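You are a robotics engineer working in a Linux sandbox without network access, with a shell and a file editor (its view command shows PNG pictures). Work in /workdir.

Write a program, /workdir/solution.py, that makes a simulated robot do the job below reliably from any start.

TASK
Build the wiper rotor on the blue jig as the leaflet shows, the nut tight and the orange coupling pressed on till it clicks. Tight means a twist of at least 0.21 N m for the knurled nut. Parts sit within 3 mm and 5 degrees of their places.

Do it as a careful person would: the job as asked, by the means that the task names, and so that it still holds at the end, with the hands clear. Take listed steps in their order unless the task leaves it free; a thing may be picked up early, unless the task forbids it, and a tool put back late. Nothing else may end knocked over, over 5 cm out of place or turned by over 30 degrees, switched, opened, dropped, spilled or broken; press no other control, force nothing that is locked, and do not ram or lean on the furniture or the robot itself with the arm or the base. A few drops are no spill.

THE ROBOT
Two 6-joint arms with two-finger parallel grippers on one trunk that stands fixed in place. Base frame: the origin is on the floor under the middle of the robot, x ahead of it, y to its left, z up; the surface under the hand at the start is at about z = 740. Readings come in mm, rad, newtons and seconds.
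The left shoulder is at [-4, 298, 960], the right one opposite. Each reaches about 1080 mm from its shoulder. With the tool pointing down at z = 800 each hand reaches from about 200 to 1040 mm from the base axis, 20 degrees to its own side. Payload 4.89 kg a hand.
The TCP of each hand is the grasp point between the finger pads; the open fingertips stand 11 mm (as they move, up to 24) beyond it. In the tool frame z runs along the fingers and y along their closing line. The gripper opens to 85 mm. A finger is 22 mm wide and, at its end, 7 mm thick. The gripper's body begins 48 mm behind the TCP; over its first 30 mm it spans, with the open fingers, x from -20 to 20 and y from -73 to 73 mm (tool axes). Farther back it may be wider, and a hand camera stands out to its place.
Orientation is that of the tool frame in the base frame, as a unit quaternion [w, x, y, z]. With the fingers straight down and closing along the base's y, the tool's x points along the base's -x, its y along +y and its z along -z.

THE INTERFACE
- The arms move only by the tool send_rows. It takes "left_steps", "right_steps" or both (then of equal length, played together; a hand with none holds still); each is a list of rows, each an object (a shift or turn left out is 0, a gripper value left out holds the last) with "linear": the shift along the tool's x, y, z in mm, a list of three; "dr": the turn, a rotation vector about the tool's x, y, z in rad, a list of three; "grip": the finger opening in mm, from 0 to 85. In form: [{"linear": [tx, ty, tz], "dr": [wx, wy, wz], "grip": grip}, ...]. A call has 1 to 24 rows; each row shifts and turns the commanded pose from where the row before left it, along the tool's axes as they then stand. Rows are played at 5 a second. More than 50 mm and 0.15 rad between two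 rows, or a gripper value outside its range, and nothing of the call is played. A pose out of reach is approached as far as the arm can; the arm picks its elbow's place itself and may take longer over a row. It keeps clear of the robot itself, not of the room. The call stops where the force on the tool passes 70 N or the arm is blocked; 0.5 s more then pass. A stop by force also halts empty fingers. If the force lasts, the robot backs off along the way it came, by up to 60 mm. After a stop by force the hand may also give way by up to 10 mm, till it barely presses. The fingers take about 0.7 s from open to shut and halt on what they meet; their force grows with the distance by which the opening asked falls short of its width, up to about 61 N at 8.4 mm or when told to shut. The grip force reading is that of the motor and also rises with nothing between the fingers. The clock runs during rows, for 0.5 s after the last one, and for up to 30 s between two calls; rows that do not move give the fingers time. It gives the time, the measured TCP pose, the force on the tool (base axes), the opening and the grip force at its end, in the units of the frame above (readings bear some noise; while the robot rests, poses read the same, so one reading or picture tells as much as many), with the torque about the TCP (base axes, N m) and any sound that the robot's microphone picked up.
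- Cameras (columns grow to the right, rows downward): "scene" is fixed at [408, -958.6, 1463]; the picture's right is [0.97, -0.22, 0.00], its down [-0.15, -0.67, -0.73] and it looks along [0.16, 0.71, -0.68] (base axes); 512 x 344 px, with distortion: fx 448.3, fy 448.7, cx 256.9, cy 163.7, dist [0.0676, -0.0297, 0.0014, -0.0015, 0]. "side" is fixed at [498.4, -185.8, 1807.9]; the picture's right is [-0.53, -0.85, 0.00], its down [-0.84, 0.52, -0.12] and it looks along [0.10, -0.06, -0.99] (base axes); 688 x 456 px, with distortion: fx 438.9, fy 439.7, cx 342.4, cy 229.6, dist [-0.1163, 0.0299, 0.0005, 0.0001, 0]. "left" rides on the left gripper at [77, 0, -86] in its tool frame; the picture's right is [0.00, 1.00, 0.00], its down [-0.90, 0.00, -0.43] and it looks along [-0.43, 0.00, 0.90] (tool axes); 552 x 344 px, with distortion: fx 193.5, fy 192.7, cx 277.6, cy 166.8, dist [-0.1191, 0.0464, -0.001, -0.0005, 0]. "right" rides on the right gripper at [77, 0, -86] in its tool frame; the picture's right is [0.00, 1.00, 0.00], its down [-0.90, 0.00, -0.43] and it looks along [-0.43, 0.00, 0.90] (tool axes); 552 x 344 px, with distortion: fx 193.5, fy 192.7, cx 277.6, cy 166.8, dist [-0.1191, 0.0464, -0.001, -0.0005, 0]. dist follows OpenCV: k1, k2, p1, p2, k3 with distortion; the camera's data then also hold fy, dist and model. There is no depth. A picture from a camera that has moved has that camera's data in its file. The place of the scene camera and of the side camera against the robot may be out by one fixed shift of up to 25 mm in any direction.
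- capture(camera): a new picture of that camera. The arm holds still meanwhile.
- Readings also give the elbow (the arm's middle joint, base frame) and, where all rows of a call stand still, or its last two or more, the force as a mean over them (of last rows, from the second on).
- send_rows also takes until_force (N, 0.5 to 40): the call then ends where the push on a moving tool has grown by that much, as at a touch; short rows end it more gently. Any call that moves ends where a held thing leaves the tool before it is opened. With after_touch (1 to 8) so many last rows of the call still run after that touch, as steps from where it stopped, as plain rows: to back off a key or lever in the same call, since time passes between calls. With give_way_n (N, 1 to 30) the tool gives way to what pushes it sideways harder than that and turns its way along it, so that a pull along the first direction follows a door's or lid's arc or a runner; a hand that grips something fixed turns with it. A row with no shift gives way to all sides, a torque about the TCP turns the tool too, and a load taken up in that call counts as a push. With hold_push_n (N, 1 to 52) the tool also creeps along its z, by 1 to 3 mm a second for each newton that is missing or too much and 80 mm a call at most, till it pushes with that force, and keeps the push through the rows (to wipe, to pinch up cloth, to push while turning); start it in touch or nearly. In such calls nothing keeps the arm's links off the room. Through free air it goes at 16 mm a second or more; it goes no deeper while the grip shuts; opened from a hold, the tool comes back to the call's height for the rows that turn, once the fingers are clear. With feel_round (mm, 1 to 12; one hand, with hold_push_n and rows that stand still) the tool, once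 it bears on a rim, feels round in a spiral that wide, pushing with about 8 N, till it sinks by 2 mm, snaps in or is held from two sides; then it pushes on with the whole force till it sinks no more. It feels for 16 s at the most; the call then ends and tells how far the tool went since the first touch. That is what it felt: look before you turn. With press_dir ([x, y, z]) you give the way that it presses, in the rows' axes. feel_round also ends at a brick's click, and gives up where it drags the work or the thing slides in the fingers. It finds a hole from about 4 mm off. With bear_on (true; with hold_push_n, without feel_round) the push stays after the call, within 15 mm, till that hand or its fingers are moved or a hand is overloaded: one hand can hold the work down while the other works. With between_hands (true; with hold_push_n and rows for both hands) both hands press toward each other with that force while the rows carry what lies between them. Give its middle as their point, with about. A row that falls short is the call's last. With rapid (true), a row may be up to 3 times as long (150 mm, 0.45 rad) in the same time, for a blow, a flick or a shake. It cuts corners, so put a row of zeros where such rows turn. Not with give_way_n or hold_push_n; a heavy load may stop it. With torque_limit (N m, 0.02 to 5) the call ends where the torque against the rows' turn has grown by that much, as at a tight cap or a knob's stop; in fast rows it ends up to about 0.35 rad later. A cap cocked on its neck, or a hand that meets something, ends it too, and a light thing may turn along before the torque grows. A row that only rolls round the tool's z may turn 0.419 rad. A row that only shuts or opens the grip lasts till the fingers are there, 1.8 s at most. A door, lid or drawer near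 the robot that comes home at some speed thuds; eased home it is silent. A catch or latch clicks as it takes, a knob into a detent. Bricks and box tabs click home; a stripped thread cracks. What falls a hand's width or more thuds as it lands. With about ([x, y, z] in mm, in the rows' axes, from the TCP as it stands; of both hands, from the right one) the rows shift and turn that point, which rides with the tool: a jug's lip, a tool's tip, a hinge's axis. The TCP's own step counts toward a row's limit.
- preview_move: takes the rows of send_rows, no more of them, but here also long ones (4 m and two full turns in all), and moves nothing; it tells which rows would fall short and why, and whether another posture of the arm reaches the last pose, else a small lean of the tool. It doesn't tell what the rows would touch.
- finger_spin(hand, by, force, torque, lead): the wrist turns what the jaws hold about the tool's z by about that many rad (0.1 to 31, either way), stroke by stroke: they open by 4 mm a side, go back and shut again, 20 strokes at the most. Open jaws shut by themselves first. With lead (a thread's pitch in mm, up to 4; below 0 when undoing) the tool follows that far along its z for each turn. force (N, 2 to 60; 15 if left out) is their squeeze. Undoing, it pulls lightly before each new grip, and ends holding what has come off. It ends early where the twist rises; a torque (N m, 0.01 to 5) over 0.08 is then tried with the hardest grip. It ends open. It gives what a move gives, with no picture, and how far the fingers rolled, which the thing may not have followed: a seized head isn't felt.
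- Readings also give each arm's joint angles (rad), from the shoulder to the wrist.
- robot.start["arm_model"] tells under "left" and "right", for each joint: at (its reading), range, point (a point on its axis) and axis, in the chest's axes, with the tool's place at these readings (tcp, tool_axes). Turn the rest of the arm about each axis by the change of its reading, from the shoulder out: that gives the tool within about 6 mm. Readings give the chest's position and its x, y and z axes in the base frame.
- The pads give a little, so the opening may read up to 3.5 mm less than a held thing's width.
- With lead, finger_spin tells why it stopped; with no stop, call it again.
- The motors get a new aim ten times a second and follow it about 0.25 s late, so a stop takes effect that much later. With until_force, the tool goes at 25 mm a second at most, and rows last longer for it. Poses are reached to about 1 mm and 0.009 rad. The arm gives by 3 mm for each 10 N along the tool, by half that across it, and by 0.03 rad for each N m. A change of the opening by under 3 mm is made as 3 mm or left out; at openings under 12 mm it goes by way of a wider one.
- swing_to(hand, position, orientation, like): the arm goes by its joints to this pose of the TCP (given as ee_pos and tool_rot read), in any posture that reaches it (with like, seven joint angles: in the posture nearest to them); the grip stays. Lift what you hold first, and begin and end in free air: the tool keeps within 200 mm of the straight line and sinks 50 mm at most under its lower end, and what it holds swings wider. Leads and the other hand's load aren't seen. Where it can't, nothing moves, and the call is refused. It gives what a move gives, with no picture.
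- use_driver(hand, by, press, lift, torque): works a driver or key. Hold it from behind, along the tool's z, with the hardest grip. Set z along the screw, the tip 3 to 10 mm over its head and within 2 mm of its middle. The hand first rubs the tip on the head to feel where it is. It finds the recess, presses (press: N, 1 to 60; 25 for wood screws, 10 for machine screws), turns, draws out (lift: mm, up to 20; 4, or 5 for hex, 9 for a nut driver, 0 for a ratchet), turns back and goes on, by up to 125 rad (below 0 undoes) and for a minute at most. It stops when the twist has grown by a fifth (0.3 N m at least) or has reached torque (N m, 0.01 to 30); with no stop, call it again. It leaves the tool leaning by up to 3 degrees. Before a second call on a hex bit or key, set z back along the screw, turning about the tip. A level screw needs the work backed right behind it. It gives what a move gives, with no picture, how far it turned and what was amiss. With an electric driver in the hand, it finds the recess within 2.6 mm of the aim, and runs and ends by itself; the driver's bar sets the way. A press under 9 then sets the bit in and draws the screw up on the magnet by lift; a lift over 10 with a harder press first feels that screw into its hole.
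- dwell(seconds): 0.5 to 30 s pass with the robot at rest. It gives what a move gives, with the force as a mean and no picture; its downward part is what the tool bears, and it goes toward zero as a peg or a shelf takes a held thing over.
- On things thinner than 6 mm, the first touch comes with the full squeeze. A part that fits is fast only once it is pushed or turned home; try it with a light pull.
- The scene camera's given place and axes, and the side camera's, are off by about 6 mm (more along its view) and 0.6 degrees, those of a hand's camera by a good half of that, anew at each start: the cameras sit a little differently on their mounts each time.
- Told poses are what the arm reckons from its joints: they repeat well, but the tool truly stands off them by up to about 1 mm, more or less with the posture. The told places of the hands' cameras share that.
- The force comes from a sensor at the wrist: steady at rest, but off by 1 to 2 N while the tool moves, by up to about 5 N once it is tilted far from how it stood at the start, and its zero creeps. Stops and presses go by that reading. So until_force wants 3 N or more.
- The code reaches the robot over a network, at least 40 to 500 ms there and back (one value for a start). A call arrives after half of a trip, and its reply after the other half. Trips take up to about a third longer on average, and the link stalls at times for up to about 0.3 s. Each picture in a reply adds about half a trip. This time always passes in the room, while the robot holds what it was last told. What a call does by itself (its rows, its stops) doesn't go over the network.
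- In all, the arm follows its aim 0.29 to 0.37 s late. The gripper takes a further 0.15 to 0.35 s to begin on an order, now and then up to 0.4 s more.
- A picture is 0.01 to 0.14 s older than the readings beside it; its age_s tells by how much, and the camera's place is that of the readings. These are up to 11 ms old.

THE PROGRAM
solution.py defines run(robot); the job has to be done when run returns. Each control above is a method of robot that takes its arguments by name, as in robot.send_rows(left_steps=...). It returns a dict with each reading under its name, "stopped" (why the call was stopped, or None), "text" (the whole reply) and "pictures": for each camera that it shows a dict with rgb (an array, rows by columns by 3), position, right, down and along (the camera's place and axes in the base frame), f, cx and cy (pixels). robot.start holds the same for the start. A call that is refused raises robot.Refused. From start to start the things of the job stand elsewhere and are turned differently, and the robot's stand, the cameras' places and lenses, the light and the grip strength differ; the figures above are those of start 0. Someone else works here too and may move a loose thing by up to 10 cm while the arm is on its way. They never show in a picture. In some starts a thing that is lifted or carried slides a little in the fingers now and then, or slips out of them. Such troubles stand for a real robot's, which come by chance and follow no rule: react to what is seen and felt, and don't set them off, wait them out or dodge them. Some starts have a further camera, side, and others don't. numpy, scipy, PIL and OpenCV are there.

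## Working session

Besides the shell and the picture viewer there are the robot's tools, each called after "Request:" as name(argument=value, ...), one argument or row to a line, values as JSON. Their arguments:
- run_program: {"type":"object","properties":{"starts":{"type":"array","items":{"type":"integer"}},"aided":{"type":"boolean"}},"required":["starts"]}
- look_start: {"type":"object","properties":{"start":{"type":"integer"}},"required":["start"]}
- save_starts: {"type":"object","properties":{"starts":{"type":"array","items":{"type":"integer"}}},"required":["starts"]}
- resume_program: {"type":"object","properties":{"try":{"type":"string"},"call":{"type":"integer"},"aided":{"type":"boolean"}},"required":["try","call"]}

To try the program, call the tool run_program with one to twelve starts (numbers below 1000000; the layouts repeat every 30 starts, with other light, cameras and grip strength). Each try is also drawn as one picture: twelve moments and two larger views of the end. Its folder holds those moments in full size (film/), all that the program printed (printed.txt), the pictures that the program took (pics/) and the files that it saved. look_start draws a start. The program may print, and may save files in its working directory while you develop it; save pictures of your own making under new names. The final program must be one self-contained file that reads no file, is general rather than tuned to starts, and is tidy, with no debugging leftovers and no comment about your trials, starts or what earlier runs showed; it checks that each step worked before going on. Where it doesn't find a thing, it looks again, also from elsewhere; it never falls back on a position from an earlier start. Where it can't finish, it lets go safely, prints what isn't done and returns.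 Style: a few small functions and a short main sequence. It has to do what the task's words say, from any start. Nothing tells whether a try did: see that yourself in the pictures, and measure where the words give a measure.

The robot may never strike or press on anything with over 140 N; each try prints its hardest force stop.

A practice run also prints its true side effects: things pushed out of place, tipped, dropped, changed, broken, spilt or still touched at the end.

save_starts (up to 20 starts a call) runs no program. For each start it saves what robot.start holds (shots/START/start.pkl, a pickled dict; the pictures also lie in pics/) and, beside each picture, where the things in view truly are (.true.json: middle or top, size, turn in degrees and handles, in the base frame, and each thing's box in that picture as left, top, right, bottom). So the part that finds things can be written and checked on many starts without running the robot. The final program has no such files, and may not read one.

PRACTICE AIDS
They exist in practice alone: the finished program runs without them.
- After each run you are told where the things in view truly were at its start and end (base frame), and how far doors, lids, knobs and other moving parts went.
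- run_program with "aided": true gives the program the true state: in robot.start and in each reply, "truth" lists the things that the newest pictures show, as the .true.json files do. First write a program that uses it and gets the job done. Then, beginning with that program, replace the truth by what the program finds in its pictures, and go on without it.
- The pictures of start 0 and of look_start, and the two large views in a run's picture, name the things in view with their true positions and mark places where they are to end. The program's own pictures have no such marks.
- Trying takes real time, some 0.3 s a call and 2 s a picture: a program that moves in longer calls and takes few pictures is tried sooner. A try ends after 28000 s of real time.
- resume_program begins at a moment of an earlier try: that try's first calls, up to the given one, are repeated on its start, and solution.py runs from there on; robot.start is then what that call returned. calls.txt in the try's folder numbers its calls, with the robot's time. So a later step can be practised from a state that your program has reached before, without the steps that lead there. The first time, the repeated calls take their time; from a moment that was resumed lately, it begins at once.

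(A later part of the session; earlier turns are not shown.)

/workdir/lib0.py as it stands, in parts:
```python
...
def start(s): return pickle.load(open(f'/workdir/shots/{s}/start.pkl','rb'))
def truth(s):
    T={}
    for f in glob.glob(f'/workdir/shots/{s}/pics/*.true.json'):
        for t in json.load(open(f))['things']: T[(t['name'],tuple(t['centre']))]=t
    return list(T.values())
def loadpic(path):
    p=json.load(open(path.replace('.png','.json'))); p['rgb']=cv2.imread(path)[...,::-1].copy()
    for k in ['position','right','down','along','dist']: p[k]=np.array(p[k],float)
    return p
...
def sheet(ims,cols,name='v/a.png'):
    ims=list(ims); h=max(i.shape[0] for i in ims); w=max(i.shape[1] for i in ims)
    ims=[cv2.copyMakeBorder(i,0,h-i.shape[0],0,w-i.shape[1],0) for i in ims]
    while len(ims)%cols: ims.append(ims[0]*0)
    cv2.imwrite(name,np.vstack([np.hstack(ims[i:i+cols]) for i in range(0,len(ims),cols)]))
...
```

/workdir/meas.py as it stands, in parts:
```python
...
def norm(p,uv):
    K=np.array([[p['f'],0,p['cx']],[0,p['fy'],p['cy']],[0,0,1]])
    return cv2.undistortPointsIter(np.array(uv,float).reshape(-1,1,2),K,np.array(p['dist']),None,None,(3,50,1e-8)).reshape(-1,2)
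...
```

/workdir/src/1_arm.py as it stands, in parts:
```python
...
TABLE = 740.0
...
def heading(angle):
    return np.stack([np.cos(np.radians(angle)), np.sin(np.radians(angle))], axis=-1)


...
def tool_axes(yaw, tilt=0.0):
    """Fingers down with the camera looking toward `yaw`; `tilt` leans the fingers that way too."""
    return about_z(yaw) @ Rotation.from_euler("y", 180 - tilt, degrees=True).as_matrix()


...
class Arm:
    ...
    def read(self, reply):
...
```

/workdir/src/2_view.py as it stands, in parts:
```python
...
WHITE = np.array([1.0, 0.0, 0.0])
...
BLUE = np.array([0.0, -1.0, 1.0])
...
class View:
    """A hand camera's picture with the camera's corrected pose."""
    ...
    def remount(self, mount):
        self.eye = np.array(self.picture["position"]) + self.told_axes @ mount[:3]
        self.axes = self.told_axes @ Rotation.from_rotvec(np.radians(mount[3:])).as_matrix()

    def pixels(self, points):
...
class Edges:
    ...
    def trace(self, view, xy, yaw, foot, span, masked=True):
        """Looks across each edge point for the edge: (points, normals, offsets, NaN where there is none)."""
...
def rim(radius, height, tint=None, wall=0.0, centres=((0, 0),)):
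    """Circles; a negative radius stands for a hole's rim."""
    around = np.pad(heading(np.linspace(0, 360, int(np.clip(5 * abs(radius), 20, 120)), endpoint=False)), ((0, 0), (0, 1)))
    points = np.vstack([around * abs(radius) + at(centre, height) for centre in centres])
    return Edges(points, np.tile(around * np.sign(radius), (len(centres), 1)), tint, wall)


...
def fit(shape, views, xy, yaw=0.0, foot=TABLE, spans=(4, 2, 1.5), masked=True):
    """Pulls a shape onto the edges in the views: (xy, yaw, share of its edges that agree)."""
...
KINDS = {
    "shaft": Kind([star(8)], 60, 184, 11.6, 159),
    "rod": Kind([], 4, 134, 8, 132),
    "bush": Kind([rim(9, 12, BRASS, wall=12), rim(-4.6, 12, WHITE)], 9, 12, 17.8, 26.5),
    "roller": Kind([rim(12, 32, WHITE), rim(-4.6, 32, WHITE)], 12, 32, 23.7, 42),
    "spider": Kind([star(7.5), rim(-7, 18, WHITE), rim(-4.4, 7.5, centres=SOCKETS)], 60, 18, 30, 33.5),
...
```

Request:
run_program(
  starts=[0,1,6,11],
)

```text
start 0: the program ran to its end; ended at 47 s after 36 calls; force stops 0; side effects: none; picture: runs/014_start0/film.png
truly, at the start (base frame, mm): rotor shaft middle [556.0, -111.0, 832.0], turned 154.0 degrees; guide rod middle [865.0, -205.0, 811.0], turned -90.0 degrees; thrust bush middle [862.0, -370.0, 746.0], turned -103.0 degrees; wiper roller middle [657.0, -133.0, 756.0], turned -4.0 degrees; wiper roller middle [564.0, -588.0, 756.0], turned -176.0 degrees; wiper roller middle [541.0, -500.0, 756.0], turned -165.0 degrees; guide rod middle [865.0, -250.0, 811.0], turned -90.0 degrees; thrust bush middle [516.0, -373.0, 746.0], turned -72.0 degrees; wiper roller middle [472.0, -321.0, 756.0], turned 108.0 degrees; wiper roller middle [871.0, -461.0, 756.0], turned 50.0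 degrees; wiper roller middle [722.0, -484.0, 756.0], turned -118.0 degrees; guide rod middle [865.0, -295.0, 811.0], turned -90.0 degrees; thrust bush middle [798.0, -336.0, 746.0], turned 141.0 degrees; wiper roller middle [805.0, -415.0, 756.0], turned -14.0 degrees; wiper roller middle [618.0, -354.0, 756.0], turned -91.0 degrees; wiper roller middle [543.0, -308.0, 756.0], turned 1.0 degrees
truly, at the end (base frame, mm): rotor shaft middle [556.0, -111.0, 832.0], turned 154.0 degrees; guide rod middle [865.0, -205.0, 811.0], turned -90.0 degrees; thrust bush middle [862.0, -370.0, 746.0], turned -103.0 degrees; wiper roller middle [657.0, -133.0, 756.0], turned -4.0 degrees; wiper roller middle [564.0, -588.0, 756.0], turned -176.0 degrees; wiper roller middle [541.0, -500.0, 756.0], turned -165.0 degrees; guide rod middle [865.0, -250.0, 811.0], turned -90.0 degrees; thrust bush middle [516.0, -373.0, 746.0], turned -72.0 degrees; wiper roller middle [472.0, -321.0, 756.0], turned 108.0 degrees; wiper roller middle [871.0, -461.0, 756.0], turned 50.0 degrees; wiper roller middle [722.0, -484.0, 756.0], turned -118.0 degrees; guide rod middle [865.0, -295.0, 811.0], turned -90.0 degrees; thrust bush middle [798.0, -336.0, 746.0], turned 141.0 degrees; wiper roller middle [805.0, -415.0, 756.0], turned -14.0 degrees; wiper roller middle [618.0, -354.0, 756.0], turned -91.0 degrees; wiper roller middle [543.0, -308.0, 756.0], turned 1.0 degrees
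[ 725. -255.] Part(name='jig', xy=array([ 724.31056975, -249.42144852]), yaw=np.float64(0.22161062777921228), score=np.float64(0.5968874206186361)) [  4.51   3.47 -10.3    0.28   0.02   0.04]
0.0 46.4

start 1: the program ran to its end; ended at 47 s after 37 calls; force stops 0; side effects: none; picture: runs/014_start1/film.png
truly, at the start (base frame, mm): rotor shaft middle [545.0, 0.0, 832.0], turned -20.0 degrees; guide rod middle [765.0, -155.0, 811.0], turned -90.0 degrees; thrust bush middle [539.0, -239.0, 746.0], turned 179.0 degrees; wiper roller middle [535.0, -302.0, 756.0], turned -115.0 degrees; wiper roller middle [589.0, -526.0, 756.0], turned -166.0 degrees; wiper roller middle [580.0, -350.0, 756.0], turned 150.0 degrees; guide rod middle [765.0, -200.0, 811.0], turned -90.0 degrees; thrust bush middle [678.0, -358.0, 746.0], turned -62.0 degrees; wiper roller middle [714.0, -236.0, 756.0], turned -59.0 degrees; wiper roller middle [619.0, -411.0, 756.0], turned 83.0 degrees; wiper roller middle [453.0, -213.0, 756.0], turned -165.0 degrees; guide rod middle [765.0, -245.0, 811.0], turned -90.0 degrees; thrust bush middle [496.0, -418.0, 746.0], turned -158.0 degrees; wiper roller middle [493.0, -504.0, 756.0], turned 7.0 degrees; wiper roller middle [368.0, -422.0, 756.0], turned -169.0 degrees; wiper roller middle [617.0, -294.0, 756.0], turned 163.0 degrees
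truly, at the end (base frame, mm): rotor shaft middle [545.0, 0.0, 832.0], turned -20.0 degrees; guide rod middle [765.0, -155.0, 811.0], turned -90.0 degrees; thrust bush middle [539.0, -239.0, 746.0], turned 179.0 degrees; wiper roller middle [535.0, -302.0, 756.0], turned -115.0 degrees; wiper roller middle [589.0, -526.0, 756.0], turned -166.0 degrees; wiper roller middle [580.0, -350.0, 756.0], turned 150.0 degrees; guide rod middle [765.0, -200.0, 811.0], turned -90.0 degrees; thrust bush middle [678.0, -358.0, 746.0], turned -62.0 degrees; wiper roller middle [714.0, -236.0, 756.0], turned -59.0 degrees; wiper roller middle [619.0, -411.0, 756.0], turned 83.0 degrees; wiper roller middle [453.0, -213.0, 756.0], turned -165.0 degrees; guide rod middle [765.0, -245.0, 811.0], turned -90.0 degrees; thrust bush middle [496.0, -418.0, 746.0], turned -158.0 degrees; wiper roller middle [493.0, -504.0, 756.0], turned 7.0 degrees; wiper roller middle [368.0, -422.0, 756.0], turned -169.0 degrees; wiper roller middle [617.0, -294.0, 756.0], turned 163.0 degrees
[ 619. -206.] Part(name='jig', xy=array([ 624.05358018, -199.19399567]), yaw=np.float64(-0.040893877819129815), score=np.float64(0.5689094849109431)) [ 4.62  0.93 -3.81 -0.71  0.21  0.03]
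0.0 46.8

start 6: the program ran to its end; ended at 49 s after 37 calls; force stops 0; side effects: none; picture: runs/014_start6/film.png
truly, at the start (base frame, mm): rotor shaft middle [644.0, -103.0, 832.0], turned -60.0 degrees; guide rod middle [965.0, -155.0, 811.0], turned -90.0 degrees; thrust bush middle [833.0, -311.0, 746.0], turned -92.0 degrees; wiper roller middle [1021.0, -498.0, 756.0], turned -78.0 degrees; wiper roller middle [771.0, -545.0, 756.0], turned -142.0 degrees; wiper roller middle [955.0, -392.0, 756.0], turned 49.0 degrees; guide rod middle [965.0, -200.0, 811.0], turned -90.0 degrees; thrust bush middle [894.0, -345.0, 746.0], turned 158.0 degrees; wiper roller middle [820.0, -488.0, 756.0], turned -36.0 degrees; wiper roller middle [918.0, -261.0, 756.0], turned -166.0 degrees; wiper roller middle [823.0, -352.0, 756.0], turned 76.0 degrees; guide rod middle [965.0, -245.0, 811.0], turned -90.0 degrees; thrust bush middle [909.0, -151.0, 746.0], turned 79.0 degrees; wiper roller middle [705.0, -225.0, 756.0], turned -117.0 degrees; wiper roller middle [614.0, -473.0, 756.0], turned -4.0 degrees; wiper roller middle [833.0, -423.0, 756.0], turned -67.0 degrees
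truly, at the end (base frame, mm): rotor shaft middle [644.0, -103.0, 832.0], turned -60.0 degrees; guide rod middle [965.0, -155.0, 811.0], turned -90.0 degrees; thrust bush middle [833.0, -311.0, 746.0], turned -92.0 degrees; wiper roller middle [1021.0, -498.0, 756.0], turned -78.0 degrees; wiper roller middle [771.0, -545.0, 756.0], turned -142.0 degrees; wiper roller middle [955.0, -392.0, 756.0], turned 49.0 degrees; guide rod middle [965.0, -200.0, 811.0], turned -90.0 degrees; thrust bush middle [894.0, -345.0, 746.0], turned 158.0 degrees; wiper roller middle [820.0, -488.0, 756.0], turned -36.0 degrees; wiper roller middle [918.0, -261.0, 756.0], turned -166.0 degrees; wiper roller middle [823.0, -352.0, 756.0], turned 76.0 degrees; guide rod middle [965.0, -245.0, 811.0], turned -90.0 degrees; thrust bush middle [909.0, -151.0, 746.0], turned 79.0 degrees; wiper roller middle [705.0, -225.0, 756.0], turned -117.0 degrees; wiper roller middle [614.0, -473.0, 756.0], turned -4.0 degrees; wiper roller middle [833.0, -423.0, 756.0], turned -67.0 degrees
[ 821. -200.] Part(name='jig', xy=array([ 825.57558542, -198.92230126]), yaw=np.float64(-0.06147659823587197), score=np.float64(0.60720381978451)) [-6.38  4.02 -1.53  0.1   0.62 -0.17]
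0.0 48.9

start 11: the program ran to its end; ended at 52 s after 37 calls; force stops 0; side effects: none; picture: runs/014_start11/film.png
truly, at the start (base frame, mm): rotor shaft middle [405.0, 12.0, 832.0], turned 66.0 degrees; guide rod middle [715.0, -255.0, 811.0], turned -90.0 degrees; thrust bush middle [702.0, -178.0, 746.0], turned -41.0 degrees; wiper roller middle [360.0, -311.0, 756.0], turned -67.0 degrees; wiper roller middle [615.0, -525.0, 756.0], turned 138.0 degrees; wiper roller middle [358.0, -408.0, 756.0], turned 66.0 degrees; guide rod middle [715.0, -300.0, 811.0], turned -90.0 degrees; thrust bush middle [504.0, -518.0, 746.0], turned 11.0 degrees; wiper roller middle [445.0, -263.0, 756.0], turned 23.0 degrees; wiper roller middle [446.0, -536.0, 756.0], turned 167.0 degrees; wiper roller middle [499.0, -577.0, 756.0], turned 154.0 degrees; guide rod middle [715.0, -345.0, 811.0], turned -90.0 degrees; thrust bush middle [629.0, -442.0, 746.0], turned 144.0 degrees; wiper roller middle [579.0, -646.0, 756.0], turned -22.0 degrees; wiper roller middle [572.0, -395.0, 756.0], turned -48.0 degrees; wiper roller middle [719.0, -464.0, 756.0], turned 119.0 degrees
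truly, at the end (base frame, mm): rotor shaft middle [405.0, 12.0, 832.0], turned 66.0 degrees; guide rod middle [715.0, -255.0, 811.0], turned -90.0 degrees; thrust bush middle [702.0, -178.0, 746.0], turned -41.0 degrees; wiper roller middle [360.0, -311.0, 756.0], turned -67.0 degrees; wiper roller middle [615.0, -525.0, 756.0], turned 138.0 degrees; wiper roller middle [358.0, -408.0, 756.0], turned 66.0 degrees; guide rod middle [715.0, -300.0, 811.0], turned -90.0 degrees; thrust bush middle [504.0, -518.0, 746.0], turned 11.0 degrees; wiper roller middle [445.0, -263.0, 756.0], turned 23.0 degrees; wiper roller middle [446.0, -536.0, 756.0], turned 167.0 degrees; wiper roller middle [499.0, -577.0, 756.0], turned 154.0 degrees; guide rod middle [715.0, -345.0, 811.0], turned -90.0 degrees; thrust bush middle [629.0, -442.0, 746.0], turned 144.0 degrees; wiper roller middle [579.0, -646.0, 756.0], turned -22.0 degrees; wiper roller middle [572.0, -395.0, 756.0], turned -48.0 degrees; wiper roller middle [719.0, -464.0, 756.0], turned 119.0 degrees
[ 575. -306.] Part(name='jig', xy=array([ 574.69745002, -299.57530714]), yaw=np.float64(0.16845183958346802), score=np.float64(0.5741816126801021)) [ 0.79  0.13 -8.19 -0.33  0.71 -0.  ]
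0.0 51.9
```

```bash
cd /workdir && cat > dev.py <<'EOF'
import importlib.util, subprocess, glob, sys
import numpy as np, cv2
from lib0 import loadpic, start, truth, sheet, zoom, ortho
np.set_printoptions(suppress=True, precision=2, linewidth=170)
exec(''.join(open(f).read() for f in sorted(glob.glob('/workdir/src/[1-8]_*.py'))))
def rpics(run, s, cam='right'):
    return [loadpic(f) for f in sorted(glob.glob(f'/workdir/runs/{run:03d}_start{s}/pics/*{cam}.png'))[1:]]
def tparts(s, name):
    return [np.array(t['centre'], float) for t in truth(s % 30) if t['name'] == name]
def tjig(s):
    return np.mean(tparts(s, 'guide rod'), axis=0)[:2] - (140, 0)
def vortho(v, c, half, z, n=300):
    g = np.linspace(half, -half, n); X, Y = np.meshgrid(g + c[0], g + c[1], indexing='ij')
    u, w = v.pixels(np.dstack([X, Y, np.full_like(X, z)]))
    return cv2.remap(v.picture['rgb'], u.astype(np.float32), w.astype(np.float32), cv2.INTER_CUBIC)[..., ::-1].copy()
def bright(im, k=None):
    im = im.astype(np.float32); return np.clip(im * (k or min(2.5, 245 / np.percentile(im, 99.7))), 0, 255).astype(np.uint8)
EOF
cat > t1.py <<'EOF'
from dev import *
P=rpics(14,0); print(len(P)); 
sheet([p['rgb'][...,::-1] for p in P[:9]],3)
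EOF
python3 t1.py
```

```text
15
```

View /workdir/v/a.png

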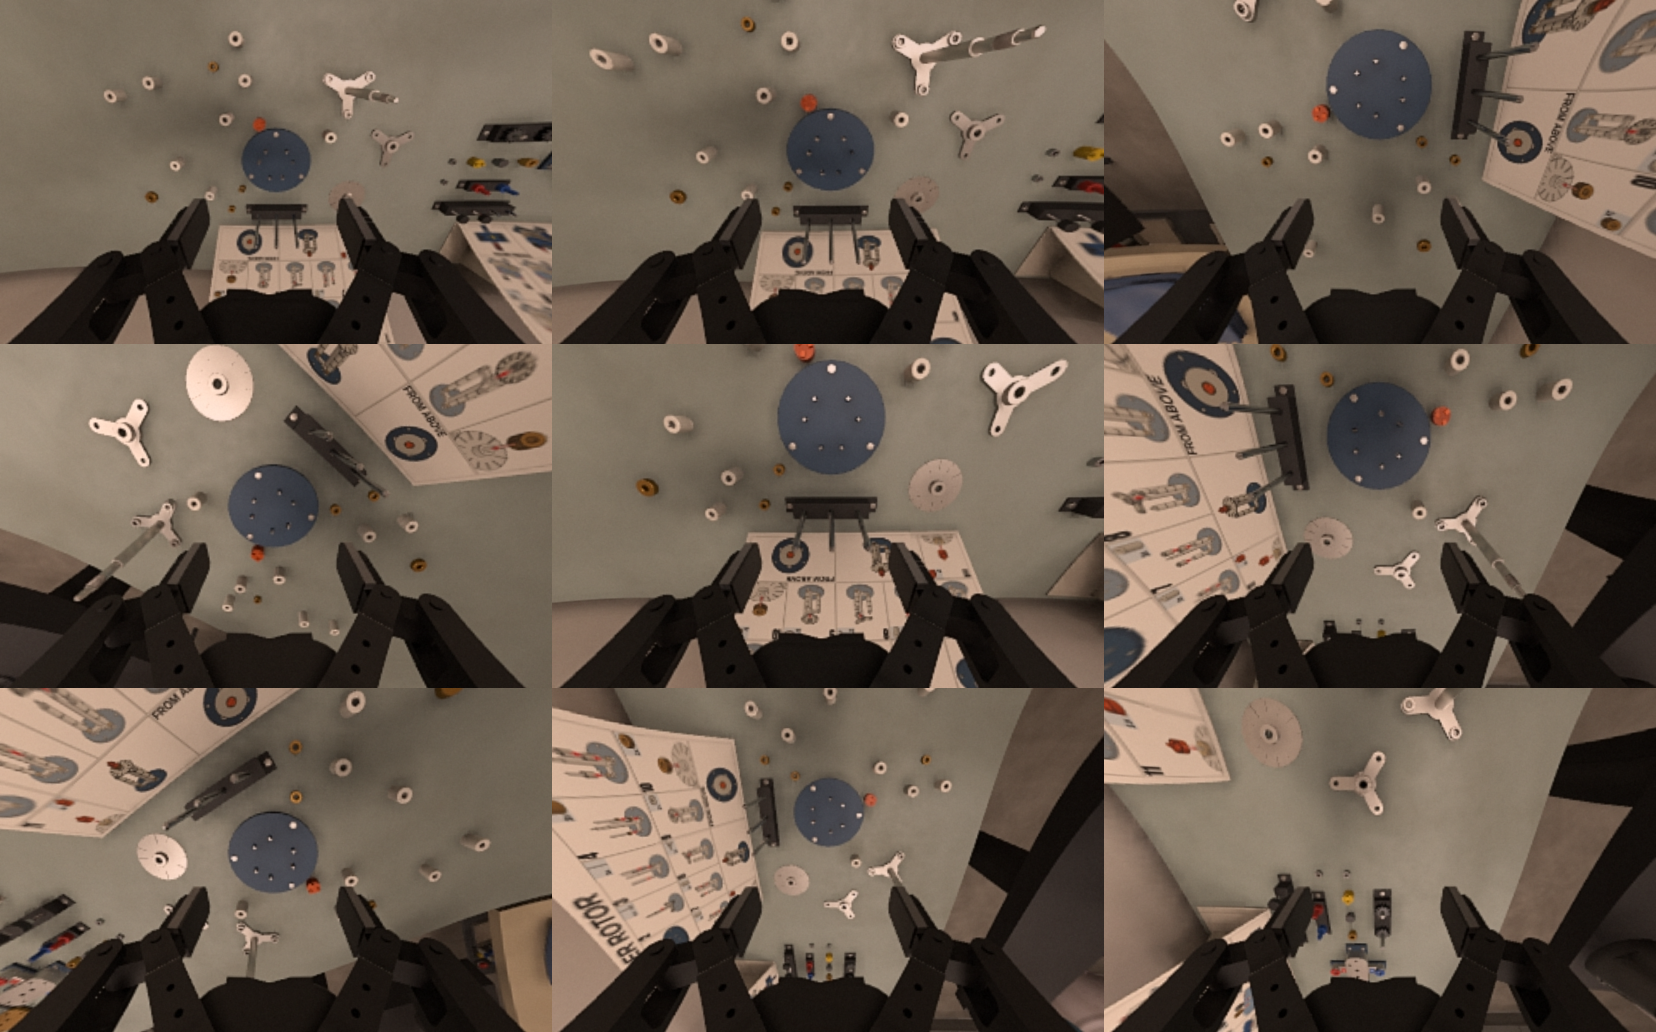

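```bash
cd /workdir && cat > t2.py <<'EOF'
from dev import *
import pickle
def solve(views, items, mount, spans):
    for span in spans:
        S=[]
        for v in views:
            v.remount(mount)
            for shape,xy in items:
                for e in shape:
                    p,n,o=e.trace(v,xy,0,TABLE,span); g=np.isfinite(o)
                    if g.sum()<.7*len(e.points): continue
                    S.append((v,((p+n*o[:,None]-v.eye)@v.axes)[g],p[g],n[g]))
        def res(m):
            out=[]
            for v in views: v.remount(m)
            for v,r,p,n in S:
                r=r@v.axes.T; h=v.eye+r*((p[:,2]-v.eye[2])/r[:,2])[:,None]; out.append(((h-p)*n).sum(1))
            return np.concatenate(out)
        o=least_squares(res,mount,loss='cauchy',f_scale=span/6); mount=o.x
    for v in views: v.remount(mount)
    return mount,np.median(abs(o.fun)),len(o.fun)
M={}
for s,m0 in [(0,[4.5,3.5,-5,.28,0,0]),(1,[4.6,.9,1,-.7,.2,0]),(6,[-6.4,4,3,.1,.6,-.17]),(11,[.8,.1,-3,-.3,.7,0])]:
    V=[View(p,np.zeros(6)) for p in rpics(14,s)]
    items=[(KINDS['roller'].shape,c[:2]) for c in tparts(s,'wiper roller')]
    m,r,n=solve(V,items,np.array(m0,float),(4,3,2,2)); M[s]=m
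    print(s,m,r,n)
pickle.dump(M,open('mounts14.pkl','wb'))
EOF
time python3 t2.py
```

```text
0 [ 4.18  0.79 -5.34  0.14  0.04  0.03] 0.49572932942774084 4731
1 [ 5.19  0.88  0.64 -0.54  0.05 -0.03] 0.5353670375821074 5280
6 [-2.42  3.77  2.14  0.29  0.06 -0.28] 0.5867342777330123 4357
11 [ 2.21  0.02 -4.04 -0.14  0.46 -0.01] 0.4796927823857308 5254
real	0m6.378s
user	0m9.353s
sys	0m0.124s
```

```bash
cd /workdir && cat > t3.py <<'EOF'
from dev import *
ims=[]
for s in (0,1,6,11):
    p=rpics(14,s)[-1]
    im=cv2.resize(p['rgb'][180:300,130:420,::-1],None,fx=3,fy=3,interpolation=cv2.INTER_CUBIC)
    im=(255*(im/255.)**.5).astype(np.uint8)
    ims.append(im); print(p['f'],p['cx'],p['cy'],p['rgb'].shape)
sheet(ims,2)
EOF
python3 t3.py
```

```text
193.5 277.6 166.8 (344, 552, 3)
193.5 277.6 166.8 (344, 552, 3)
193.5 277.6 166.8 (344, 552, 3)
193.5 277.6 166.8 (344, 552, 3)
```

View /workdir/v/a.png

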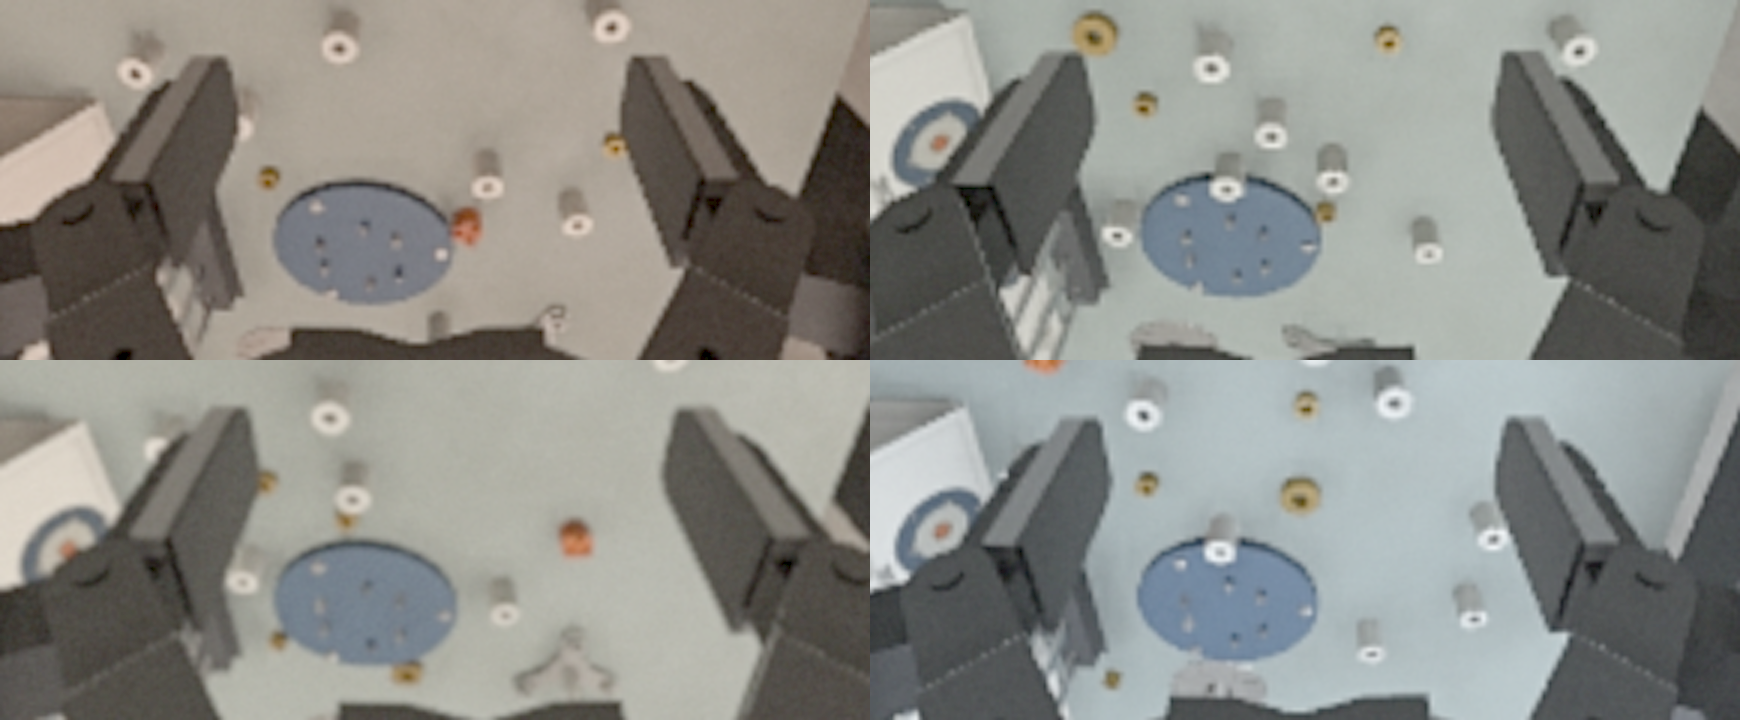

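```bash
cd /workdir && head -c 1500 runs/014_start0/calls.txt; echo; cat runs/014_start0/pics/003_right.json 2>/dev/null || ls runs/014_start0/pics | head; python3 - <<'EOF'
import pickle,numpy as np
from scipy.spatial.transform import Rotation as R
for s in (0,1,5,17,29):
  S=pickle.load(open(f'/workdir/shots/{s}/start.pkl','rb'))
  for side in ('left','right'):
    p=S['pictures'][side]; w,x,y,z=S[side+'_tool_rot']; A=R.from_quat([x,y,z,w]).as_matrix()
    print(s,side,np.round(A.T@(np.array(p['position'])-S[side+'_ee_pos']),2),np.round(A.T@p['along'],4),p['f'],p['cx'],p['cy'],p['rgb'].shape)
EOF
```

```text
1 3.2 s send_rows
2 5.4 s send_rows
3 5.6 s capture
4 7.2 s send_rows
5 7.4 s capture
6 10.9 s send_rows
7 11.1 s capture
8 12.2 s send_rows
9 14.4 s send_rows
10 14.6 s capture
11 15.7 s send_rows
12 20.4 s send_rows
13 20.5 s capture
14 21.7 s send_rows
15 25.1 s send_rows
16 25.2 s capture
17 26.4 s send_rows
18 29.0 s send_rows
19 29.2 s capture
20 30.3 s send_rows
21 33.0 s send_rows
22 33.1 s capture
23 36.2 s send_rows
24 36.5 s capture
25 38.0 s send_rows
26 38.1 s capture
27 39.7 s send_rows
28 39.8 s capture
29 41.4 s send_rows
30 41.5 s capture
31 43.0 s send_rows
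32 43.2 s capture
33 44.7 s send_rows
34 44.9 s capture
35 46.4 s send_rows
36 46.5 s capture

000_left.json
000_left.png
000_right.json
000_right.png
000_scene.json
000_scene.png
000_side.json
000_side.png
004_right.json
004_right.png
0 left [ 76.4  -0.2 -85.4] [-4.297e-01 -6.000e-04  9.029e-01] 193.5 277.6 166.8 (344, 552, 3)
0 right [ 76.4   0.3 -86.1] [-4.298e-01 -5.000e-04  9.030e-01] 193.5 277.6 166.8 (344, 552, 3)
1 left [ 76.2    0.45 -85.6 ] [-0.4298 -0.0014  0.9029] 193.5 277.6 166.8 (344, 552, 3)
1 right [ 76.9   0.6 -86.5] [-4.295e-01 -4.000e-04  9.030e-01] 193.5 277.6 166.8 (344, 552, 3)
5 left [ 76.7  -0.4 -85.9] [-0.4313  0.002   0.9022] 193.5 277.6 166.8 (344, 552, 3)
5 right [ 76.4   0.1 -86.3] [-0.4316  0.002   0.9021] 193.5 277.6 166.8 (344, 552, 3)
17 left [ 77.3  -0.5 -85.1] [-4.309e-01  9.000e-04  9.024e-01] 193.5 277.6 166.8 (344, 552, 3)
17 right [ 77.1  -0.5 -86.3] [-4.316e-01  5.000e-04  9.021e-01] 193.5 277.6 166.8 (344, 552, 3)
29 left [ 77.27  -0.25 -85.35] [-0.4316  0.0014  0.902 ] 193.5 277.6 166.8 (344, 552, 3)
29 right [ 76.57  -0.47 -86.45] [-0.4316  0.0029  0.9021] 193.5 277.6 166.8 (344, 552, 3)
```

```bash
cd /workdir && cat > t4.py <<'EOF'
from dev import *
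import pickle
A=[];B=[]
for s in range(30):
    S=start(s)
    for side in ('left','right'):
        p=S['pictures'][side]; w,x,y,z=S[side+'_tool_rot']; R=Rotation.from_quat([x,y,z,w]).as_matrix()
        A.append(R.T@(np.array(p['position'])-S[side+'_ee_pos'])); B.append(R.T@p['along'])
print(np.mean(A,0),np.std(A,0),np.degrees(np.arctan2(-np.mean(B,0)[0],np.mean(B,0)[2])),np.std(B,0)*1000)
cam=np.mean(A,0); pitch=np.arctan2(-np.mean(B,0)[0],np.mean(B,0)[2])
R0=tool_axes(0)
def handview(P):
    p=dict(P[0]); p['rgb']=np.median([q['rgb'] for q in P],axis=0)
    p['position']=R0@cam; p['right']=R0@[0,1,0]; p['along']=R0@[-np.sin(pitch),0,np.cos(pitch)]; p['down']=np.cross(p['along'],p['right'])
    return View(p,np.zeros(6))
M=pickle.load(open('mounts14.pkl','rb'))
if __name__=='__main__':
  ims=[]
  for s in M:
    v=handview(rpics(14,s)); v.remount(M[s])
    im=cv2.resize((255*(v.picture['rgb'][180:300,130:420,::-1]/255.)**.5).astype(np.uint8),None,fx=3,fy=3,interpolation=cv2.INTER_CUBIC)
    for sg in (1,-1):
        pts=np.array([(11,50,10.6),(11,42.6,10.6),(-11,42.6,10.6),(-11,42.6,-27),(11,42.6,-27),(11,42.6,10.6)])*(1,sg,1)@R0.T
        u,w=v.pixels(pts); cv2.polylines(im,[np.round(np.c_[(u-130+.5)*3-.5,(w-180+.5)*3-.5]*16).astype(np.int32)],False,(0,0,255),1,cv2.LINE_AA,4)
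    ims.append(im)
  sheet(ims,2)
EOF
python3 t4.py
```

```text
[ 76.87   0.04 -85.86] [0.49 0.37 0.53] 25.476354645503978 [0.92 1.01 0.44]
```

View /workdir/v/a.png

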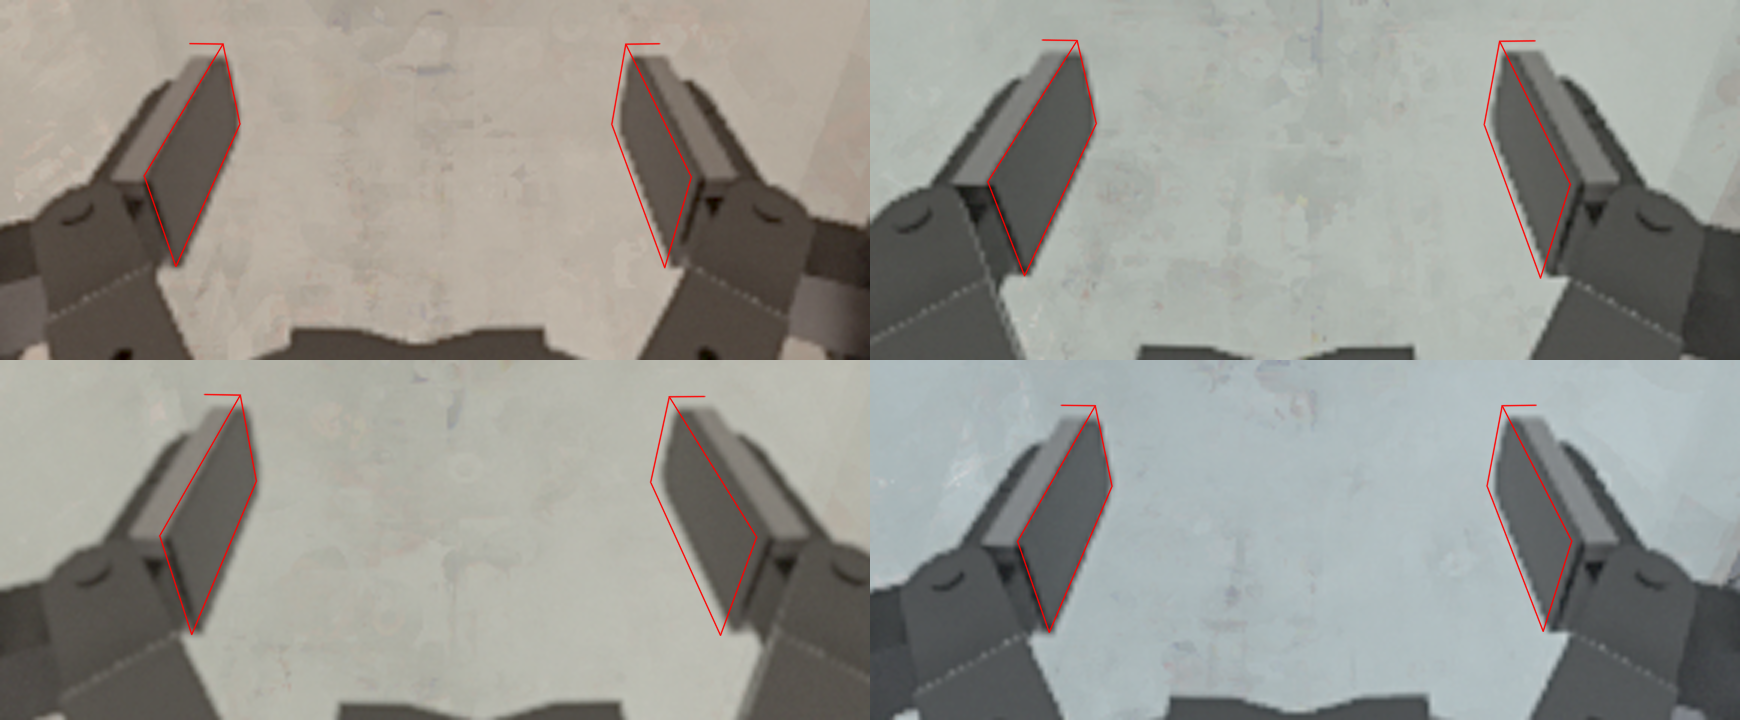

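```bash
cd /workdir && cat > t5.py <<'EOF'
from t4 import *
from scipy.ndimage import map_coordinates
def lines(g):
    zt,yi,hx=g[:3]
    L=[]
    for s in (1,-1):
        L+=[((hx,s*(yi+1.5),zt),(hx,s*(yi+5),zt)),((hx-3,s*yi,zt),(-hx+3,s*yi,zt)),((-hx,s*yi,zt-4),(-hx,s*yi,zt-33))]
    return np.array(L,float)
def meas(v,g,span):
    out=[]; cen=R0@[0,0,0]
    Lm=np.log(v.picture['rgb'].astype(float).mean(2)+6); Lm=v.picture['rgb'].astype(float).mean(2)
    for k,(a,b) in enumerate(lines(g)):
        t=np.linspace(0,1,[5,10,12][k%3]); P=(a+(b-a)*t[:,None])@R0.T
        u,w=v.pixels(P); d=np.array([u[-1]-u[0],w[-1]-w[0]]); d/=np.linalg.norm(d); n=np.array([-d[1],d[0]])
        if k%3==0: n*=-np.sign(n[1])
        else: n*=np.sign(n[0])*(-1 if k<3 else 1)
        st=np.arange(-span,span,.05)
        S=map_coordinates(Lm,[w[:,None]+n[1]*st,u[:,None]+n[0]*st],order=3)
        o=st[gaussian_filter1d(S,12,axis=1,order=1).argmax(1)]
        out.append((t,np.c_[u,w]+o[:,None]*n,n))
    return out
def resid(v,g,E):
    r=[]
    for (a,b),(t,q,n) in zip(lines(g),E):
        u,w=v.pixels((a+(b-a)*t[:,None])@R0.T); r.append((np.c_[u,w].astype(float)-q)@n)
    return np.concatenate(r)
def px64(self,points):
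    p=self.picture; x,y,z=np.moveaxis((points-self.eye)@self.axes,-1,0); x,y=x/z,y/z
    k1,k2,p1,p2,k3=p['dist']; r2=x*x+y*y; d=1+r2*(k1+r2*(k2+r2*k3))
    return p['f']*(x*d+2*p1*x*y+p2*(r2+2*x*x))+p['cx'],p['fy']*(y*d+p1*(r2+2*y*y)+2*p2*x*y)+p['cy']
View.pixels=px64
if __name__=='__main__':
  V=[handview([start(s)['pictures'][side]]) for s in range(30) for side in ('left','right')]
  g=np.array([7.5,42.8,11]); Ms=np.zeros((60,6))
  for it,span in enumerate([10,6,3,3,3,3]):
    R=[]
    for i,v in enumerate(V):
        v.remount(Ms[i]); E=meas(v,g,span)
        def f(m): v.remount(m); return np.r_[resid(v,g,E),m/[2.2,2.2,2.2,.22,.22,.22]*.1]
        o=least_squares(f,Ms[i],loss='soft_l1',f_scale=.3); Ms[i]=o.x; R.append(np.median(abs(o.fun)))
    ok=np.array(R)<.25; mean=Ms[ok].mean(0)
    print(g,ok.sum(),np.median(R),mean,Ms[ok].std(0))
    dt=R0.T@V[0].told_axes@mean[:3]; print('  mean shift tool',dt)
EOF
python3 t5.py
```

```text
[ 76.87   0.04 -85.86] [0.49 0.37 0.53] 25.476354645503978 [0.92 1.01 0.44]
[ 7.5 42.8 11. ] 1 0.4810819656664891 [ 3.66  0.87 -7.18  1.15 -0.58  0.32] [0. 0. 0. 0. 0. 0.]
  mean shift tool [ 2.3   3.66 -6.86]
[ 7.5 42.8 11. ] 1 0.41733184997205724 [ 2.43  0.3  -6.99  0.76 -0.13  0.1 ] [0. 0. 0. 0. 0. 0.]
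  mean shift tool [ 2.74  2.43 -6.44]
[ 7.5 42.8 11. ] 1 0.3959965224117833 [ 3.9  -0.84 -6.51  0.02 -0.65  0.45] [0. 0. 0. 0. 0. 0.]
  mean shift tool [ 3.56  3.9  -5.51]
[ 7.5 42.8 11. ] 2 0.4073310202097392 [ 4.51  2.44 -8.95  0.96 -1.19  0.74] [0.39 3.68 2.6  1.15 0.45 0.27]
  mean shift tool [ 1.65  4.51 -9.13]
[ 7.5 42.8 11. ] 1 0.4089077204874785 [ 4.06 -1.15 -6.39 -0.14 -0.72  0.46] [0. 0. 0. 0. 0. 0.]
  mean shift tool [ 3.78  4.06 -5.27]
[ 7.5 42.8 11. ] 2 0.4074629777643466 [ 4.45  2.46 -8.96  0.97 -1.17  0.72] [0.41 3.65 2.59 1.13 0.46 0.26]
  mean shift tool [ 1.63  4.45 -9.15]
```

```bash
cd /workdir && cat > t6.py <<'EOF'
import t5
from t5 import *
def lines(g):
    zt,y1,y2,y3,y4=g[:5]; L=[]
    for s in (1,-1):
        L+=[((11,s*(44.5),zt),(11,s*(48),zt)),((8,s*y1,zt),(-8,s*y2,zt)),((-11,s*y3,zt-4),(-11,s*y4,zt-31))]
    return np.array(L,float)
t5.lines=lines
V=[handview([start(s)['pictures'][side]]) for s in range(30) for side in ('left','right')]
g=np.array([7.5,43.5,43.5,43.5,43.5]); Ms=np.zeros((60,6)); sig=np.array([2.2,2.2,2.2,.22,.22,.22])
for it,span in enumerate([9,6,3,3,3]):
    E=[]
    for i,v in enumerate(V):
        v.remount(Ms[i]); E.append(meas(v,g,span))
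    for k in range(6):
        # Gauss-Newton with Schur complement
        H=np.zeros((5,5)); b=np.zeros(5); keep=[]; R=[]
        for i,v in enumerate(V):
            def f(m,g): v.remount(m); return resid(v,g,E[i])
            r=f(Ms[i],g); Jm=np.array([(f(Ms[i]+1e-3*e,g)-r)/1e-3 for e in np.eye(6)]).T; Jg=np.array([(f(Ms[i],g+1e-3*e)-r)/1e-3 for e in np.eye(5)]).T
            w=1/(1+(r/(span/8))**2)/.4**2
            A=Jm.T*w@Jm+np.diag(1/sig**2); bm=Jm.T*w@r+Ms[i]/sig**2; C=Jm.T*w@Jg
            H+=Jg.T*w@Jg-C.T@np.linalg.solve(A,C); b+=Jg.T*w@r-C.T@np.linalg.solve(A,bm); keep.append((A,bm,C)); R.append(np.median(abs(r)))
        dg=-np.linalg.solve(H,b); g=g+dg
        for i,(A,bm,C) in enumerate(keep): Ms[i]-=np.linalg.solve(A,bm+C@dg)
    print(g,np.median(R),np.percentile(R,90),Ms.mean(0),Ms.std(0))
print(Ms[0::2].mean(0),Ms[1::2].mean(0))
for s in M: print(s,Ms[2*s+1],M[s])
print([start(s)['right_grip_width'] for s in range(10)])
EOF
python3 t6.py
```

```text
[ 76.87   0.04 -85.86] [0.49 0.37 0.53] 25.476354645503978 [0.92 1.01 0.44]
[ 8.04 41.16 41.67 42.89 42.8 ] 0.2501845680600199 0.6583606406182015 [ 0.16  0.51  0.24 -0.01  0.04 -0.09] [1.65 2.01 3.72 0.07 0.14 0.49]
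[ 9.24 41.41 41.94 43.11 43.02] 0.210729856047566 0.27176061964063486 [ 0.26  0.1   0.05 -0.    0.04 -0.05] [1.92 2.09 4.06 0.09 0.13 0.34]
[ 9.14 41.39 41.8  43.09 43.  ] 0.1929560725825898 0.25784343014127126 [ 0.3   0.15  0.07 -0.    0.04 -0.01] [1.92 2.06 4.03 0.07 0.08 0.2 ]
[ 9.14 41.37 41.78 43.07 42.99] 0.18492053017563453 0.243727903263461 [ 0.31  0.17  0.08 -0.    0.04 -0.01] [1.93 2.06 4.03 0.07 0.08 0.19]
[ 9.13 41.36 41.77 43.07 42.98] 0.19445110242883523 0.2537051183543992 [ 0.32  0.18  0.09 -0.    0.04  0.  ] [1.94 2.05 4.04 0.07 0.08 0.19]
[ 0.13 -0.2  -0.04  0.01  0.04  0.  ] [ 0.5   0.56  0.21 -0.01  0.05 -0.  ]
0 [ 3.09 -0.74 -3.82 -0.01  0.12  0.27] [ 4.18  0.79 -5.34  0.14  0.04  0.03]
1 [ 4.26  0.66  1.15 -0.07  0.1   0.07] [ 5.19  0.88  0.64 -0.54  0.05 -0.03]
6 [-3.74  2.04  3.36 -0.03  0.06  0.08] [-2.42  3.77  2.14  0.29  0.06 -0.28]
11 [ 2.18 -1.08 -2.78  0.    0.15  0.15] [ 2.21  0.02 -4.04 -0.14  0.46 -0.01]
[85.2, 85.2, 85.1, 85.3, 85.2, 85.2, 85.2, 85.1, 85.3, 85.2]
```

```bash
cd /workdir && cat > t7.py <<'EOF'
import t5
from t5 import *
def lines(g):
    zt,y1,y2,y3,y4=g[:5]; L=[]
    for s in (1,-1):
        L+=[((11,s*(44.5),zt),(11,s*(48),zt)),((8,s*y1,zt),(-8,s*y2,zt)),((-11,s*y3,zt-4),(-11,s*y4,zt-31))]
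    return np.array(L,float)
t5.lines=lines
g=np.array([9.13,41.36,41.77,43.07,42.98])
for s in M:
    P=rpics(14,s); V=[View(p,M[s]) for p in P]; H=handview(P); m=M[s].copy()
    F=[[*tjig(s),748,82]]+[[*(tjig(s)+73*heading(a)),752,5.2] for a in (60,180,300)]+[[*c[:2],772,12] for c in tparts(s,'wiper roller')]
    F=np.array(F,float); F0=F.copy()
    for span in (4,3,2,2):
        H.remount(m); E=meas(H,g,span*1.5); S=[]
        for i,v in enumerate(V):
            v.remount(m)
            for k,f in enumerate(F):
                e=rim(f[3],f[2],BLUE if k==0 else WHITE)
                p,n,o=e.trace(v,f[:2],0,0,span); ok=np.isfinite(o)
                if k==0: ok&=((v.eye-p)*n).sum(1)<-10
                if ok.sum()<(.4 if k==0 else .8)*len(e.points) or np.linalg.norm(v.eye-f[:3])>(520 if k==0 else 400): continue
                S.append((i,k,((p+n*o[:,None]-v.eye)@v.axes)[ok]))
        def res(x,split=False):
            G=x[6:].reshape(-1,4); out=[]
            for v in V+[H]: v.remount(x[:6])
            for i,k,r in S:
                v=V[i]; r=r@v.axes.T; h=v.eye+r*((G[k,2]-v.eye[2])/r[:,2])[:,None]
                out.append(np.linalg.norm(h[:,:2]-G[k,:2],axis=1)-G[k,3])
            if split: return out
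            return np.concatenate(out+[resid(H,g,E)*3,(x[6:]-F0.ravel())*.05])
        o=least_squares(res,np.r_[m,F.ravel()],loss='soft_l1',f_scale=.7,max_nfev=15); m=o.x[:6]; F=o.x[6:].reshape(-1,4)
    print(s,m,np.median(abs(o.fun)),'finger',np.median(abs(resid(H,g,E))))
    print(' jig',F[0]-[*tjig(s),0,0],'bolts',[(np.round(np.hypot(*(f[:2]-F[0,:2])),1),np.round(np.degrees(np.arctan2(*(f[:2]-F[0,:2])[::-1])),1),np.round(f[2],1),np.round(f[3],1)) for f in F[1:4]].__repr__().replace('np.float64',''))
    print(' rollers mean',(F-F0)[4:].mean(0),'std',(F-F0)[4:].std(0))
    pv=[]
    for i,v in enumerate(V[:8]):
        xy,_,sh=fit([rim(F[0,3],F[0,2],BLUE)],[v],F[0,:2],foot=0,spans=(2,2)); pv.append(xy-F[0,:2])
    print(' per view',np.round(np.array(pv).T,1))
EOF
time python3 t7.py
```

```text
[ 76.87   0.04 -85.86] [0.49 0.37 0.53] 25.476354645503978 [0.92 1.01 0.44]
0 [ 2.87 -1.26 -3.97 -0.11  0.25  0.16] 0.3048087860525297 finger 0.15820535436717992
 jig [ -0.43   0.41 746.19  80.79] bolts [((70.2), (60.1), (752.3), (5.6)), ((69.9), (179.8), (752.5), (5.7)), ((69.7), (-60.0), (752.5), (5.5))]
 rollers mean [-0.41  0.41 -1.76  0.11] std [0.33 0.26 0.46 0.08]
 per view [[-0.5 -0.1  0.3  0.4 -0.   0.2  0.2 -0.2]
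 [ 0.1  0.2  0.   0.2  0.1  0.1  0.2 -0.2]]
1 [ 3.87 -0.5   1.66 -0.68  0.31  0.08] 0.3628112104728105 finger 0.1747427055710113
 jig [ -0.69   0.55 746.66  81.28] bolts [((70.2), (60.2), (752.3), (5.6)), ((70.1), (179.7), (752.2), (5.6)), ((69.8), (-59.9), (752.3), (5.7))]
 rollers mean [-0.31  0.17 -1.65  0.05] std [0.89 0.61 1.98 0.13]
 per view [[-0.1 -0.2 -0.   0.5  0.1  0.2  0.2 -0.2]
 [-0.3 -0.1  0.2  0.5  0.1  0.4 -0.2  0.1]]
6 [-4.63  2.36  3.69  0.14  0.36 -0.28] 0.32049608200730173 finger 0.24569341920729124
 jig [  0.96   1.05 745.66  81.52] bolts [((69.9), (60.2), (752.4), (5.8)), ((70.7), (-180.0), (751.7), (6.0)), ((70.1), (-60.3), (752.1), (5.9))]
 rollers mean [ 0.25  0.38 -0.52  0.31] std [1.34 0.38 2.53 0.09]
 per view [[-1.2 -0.2  0.1  0.  -0.3 -0.2  0.3  0.4]
 [-0.1 -0.   0.1 -0.   0.1 -0.2 -0.1  0.6]]
11 [ 1.15 -1.52 -2.56 -0.3   0.62  0.03] 0.34300551957595715 finger 0.24642428490518722
 jig [  0.08   0.3  746.88  81.11] bolts [((69.9), (60.2), (752.4), (5.6)), ((70.3), (179.8), (752.3), (5.7)), ((69.8), (-60.0), (752.1), (5.5))]
 rollers mean [ 0.01  0.18 -1.89  0.05] std [0.21 0.19 0.55 0.12]
 per view [[ 0.2 -0.6  0.1  0.7 -0.1  0.   0.8  0.1]
 [-0.3 -0.3  0.4  0.5  0.2  0.  -0.3 -0.4]]
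real	0m18.738s
user	0m26.591s
sys	0m0.207s
```

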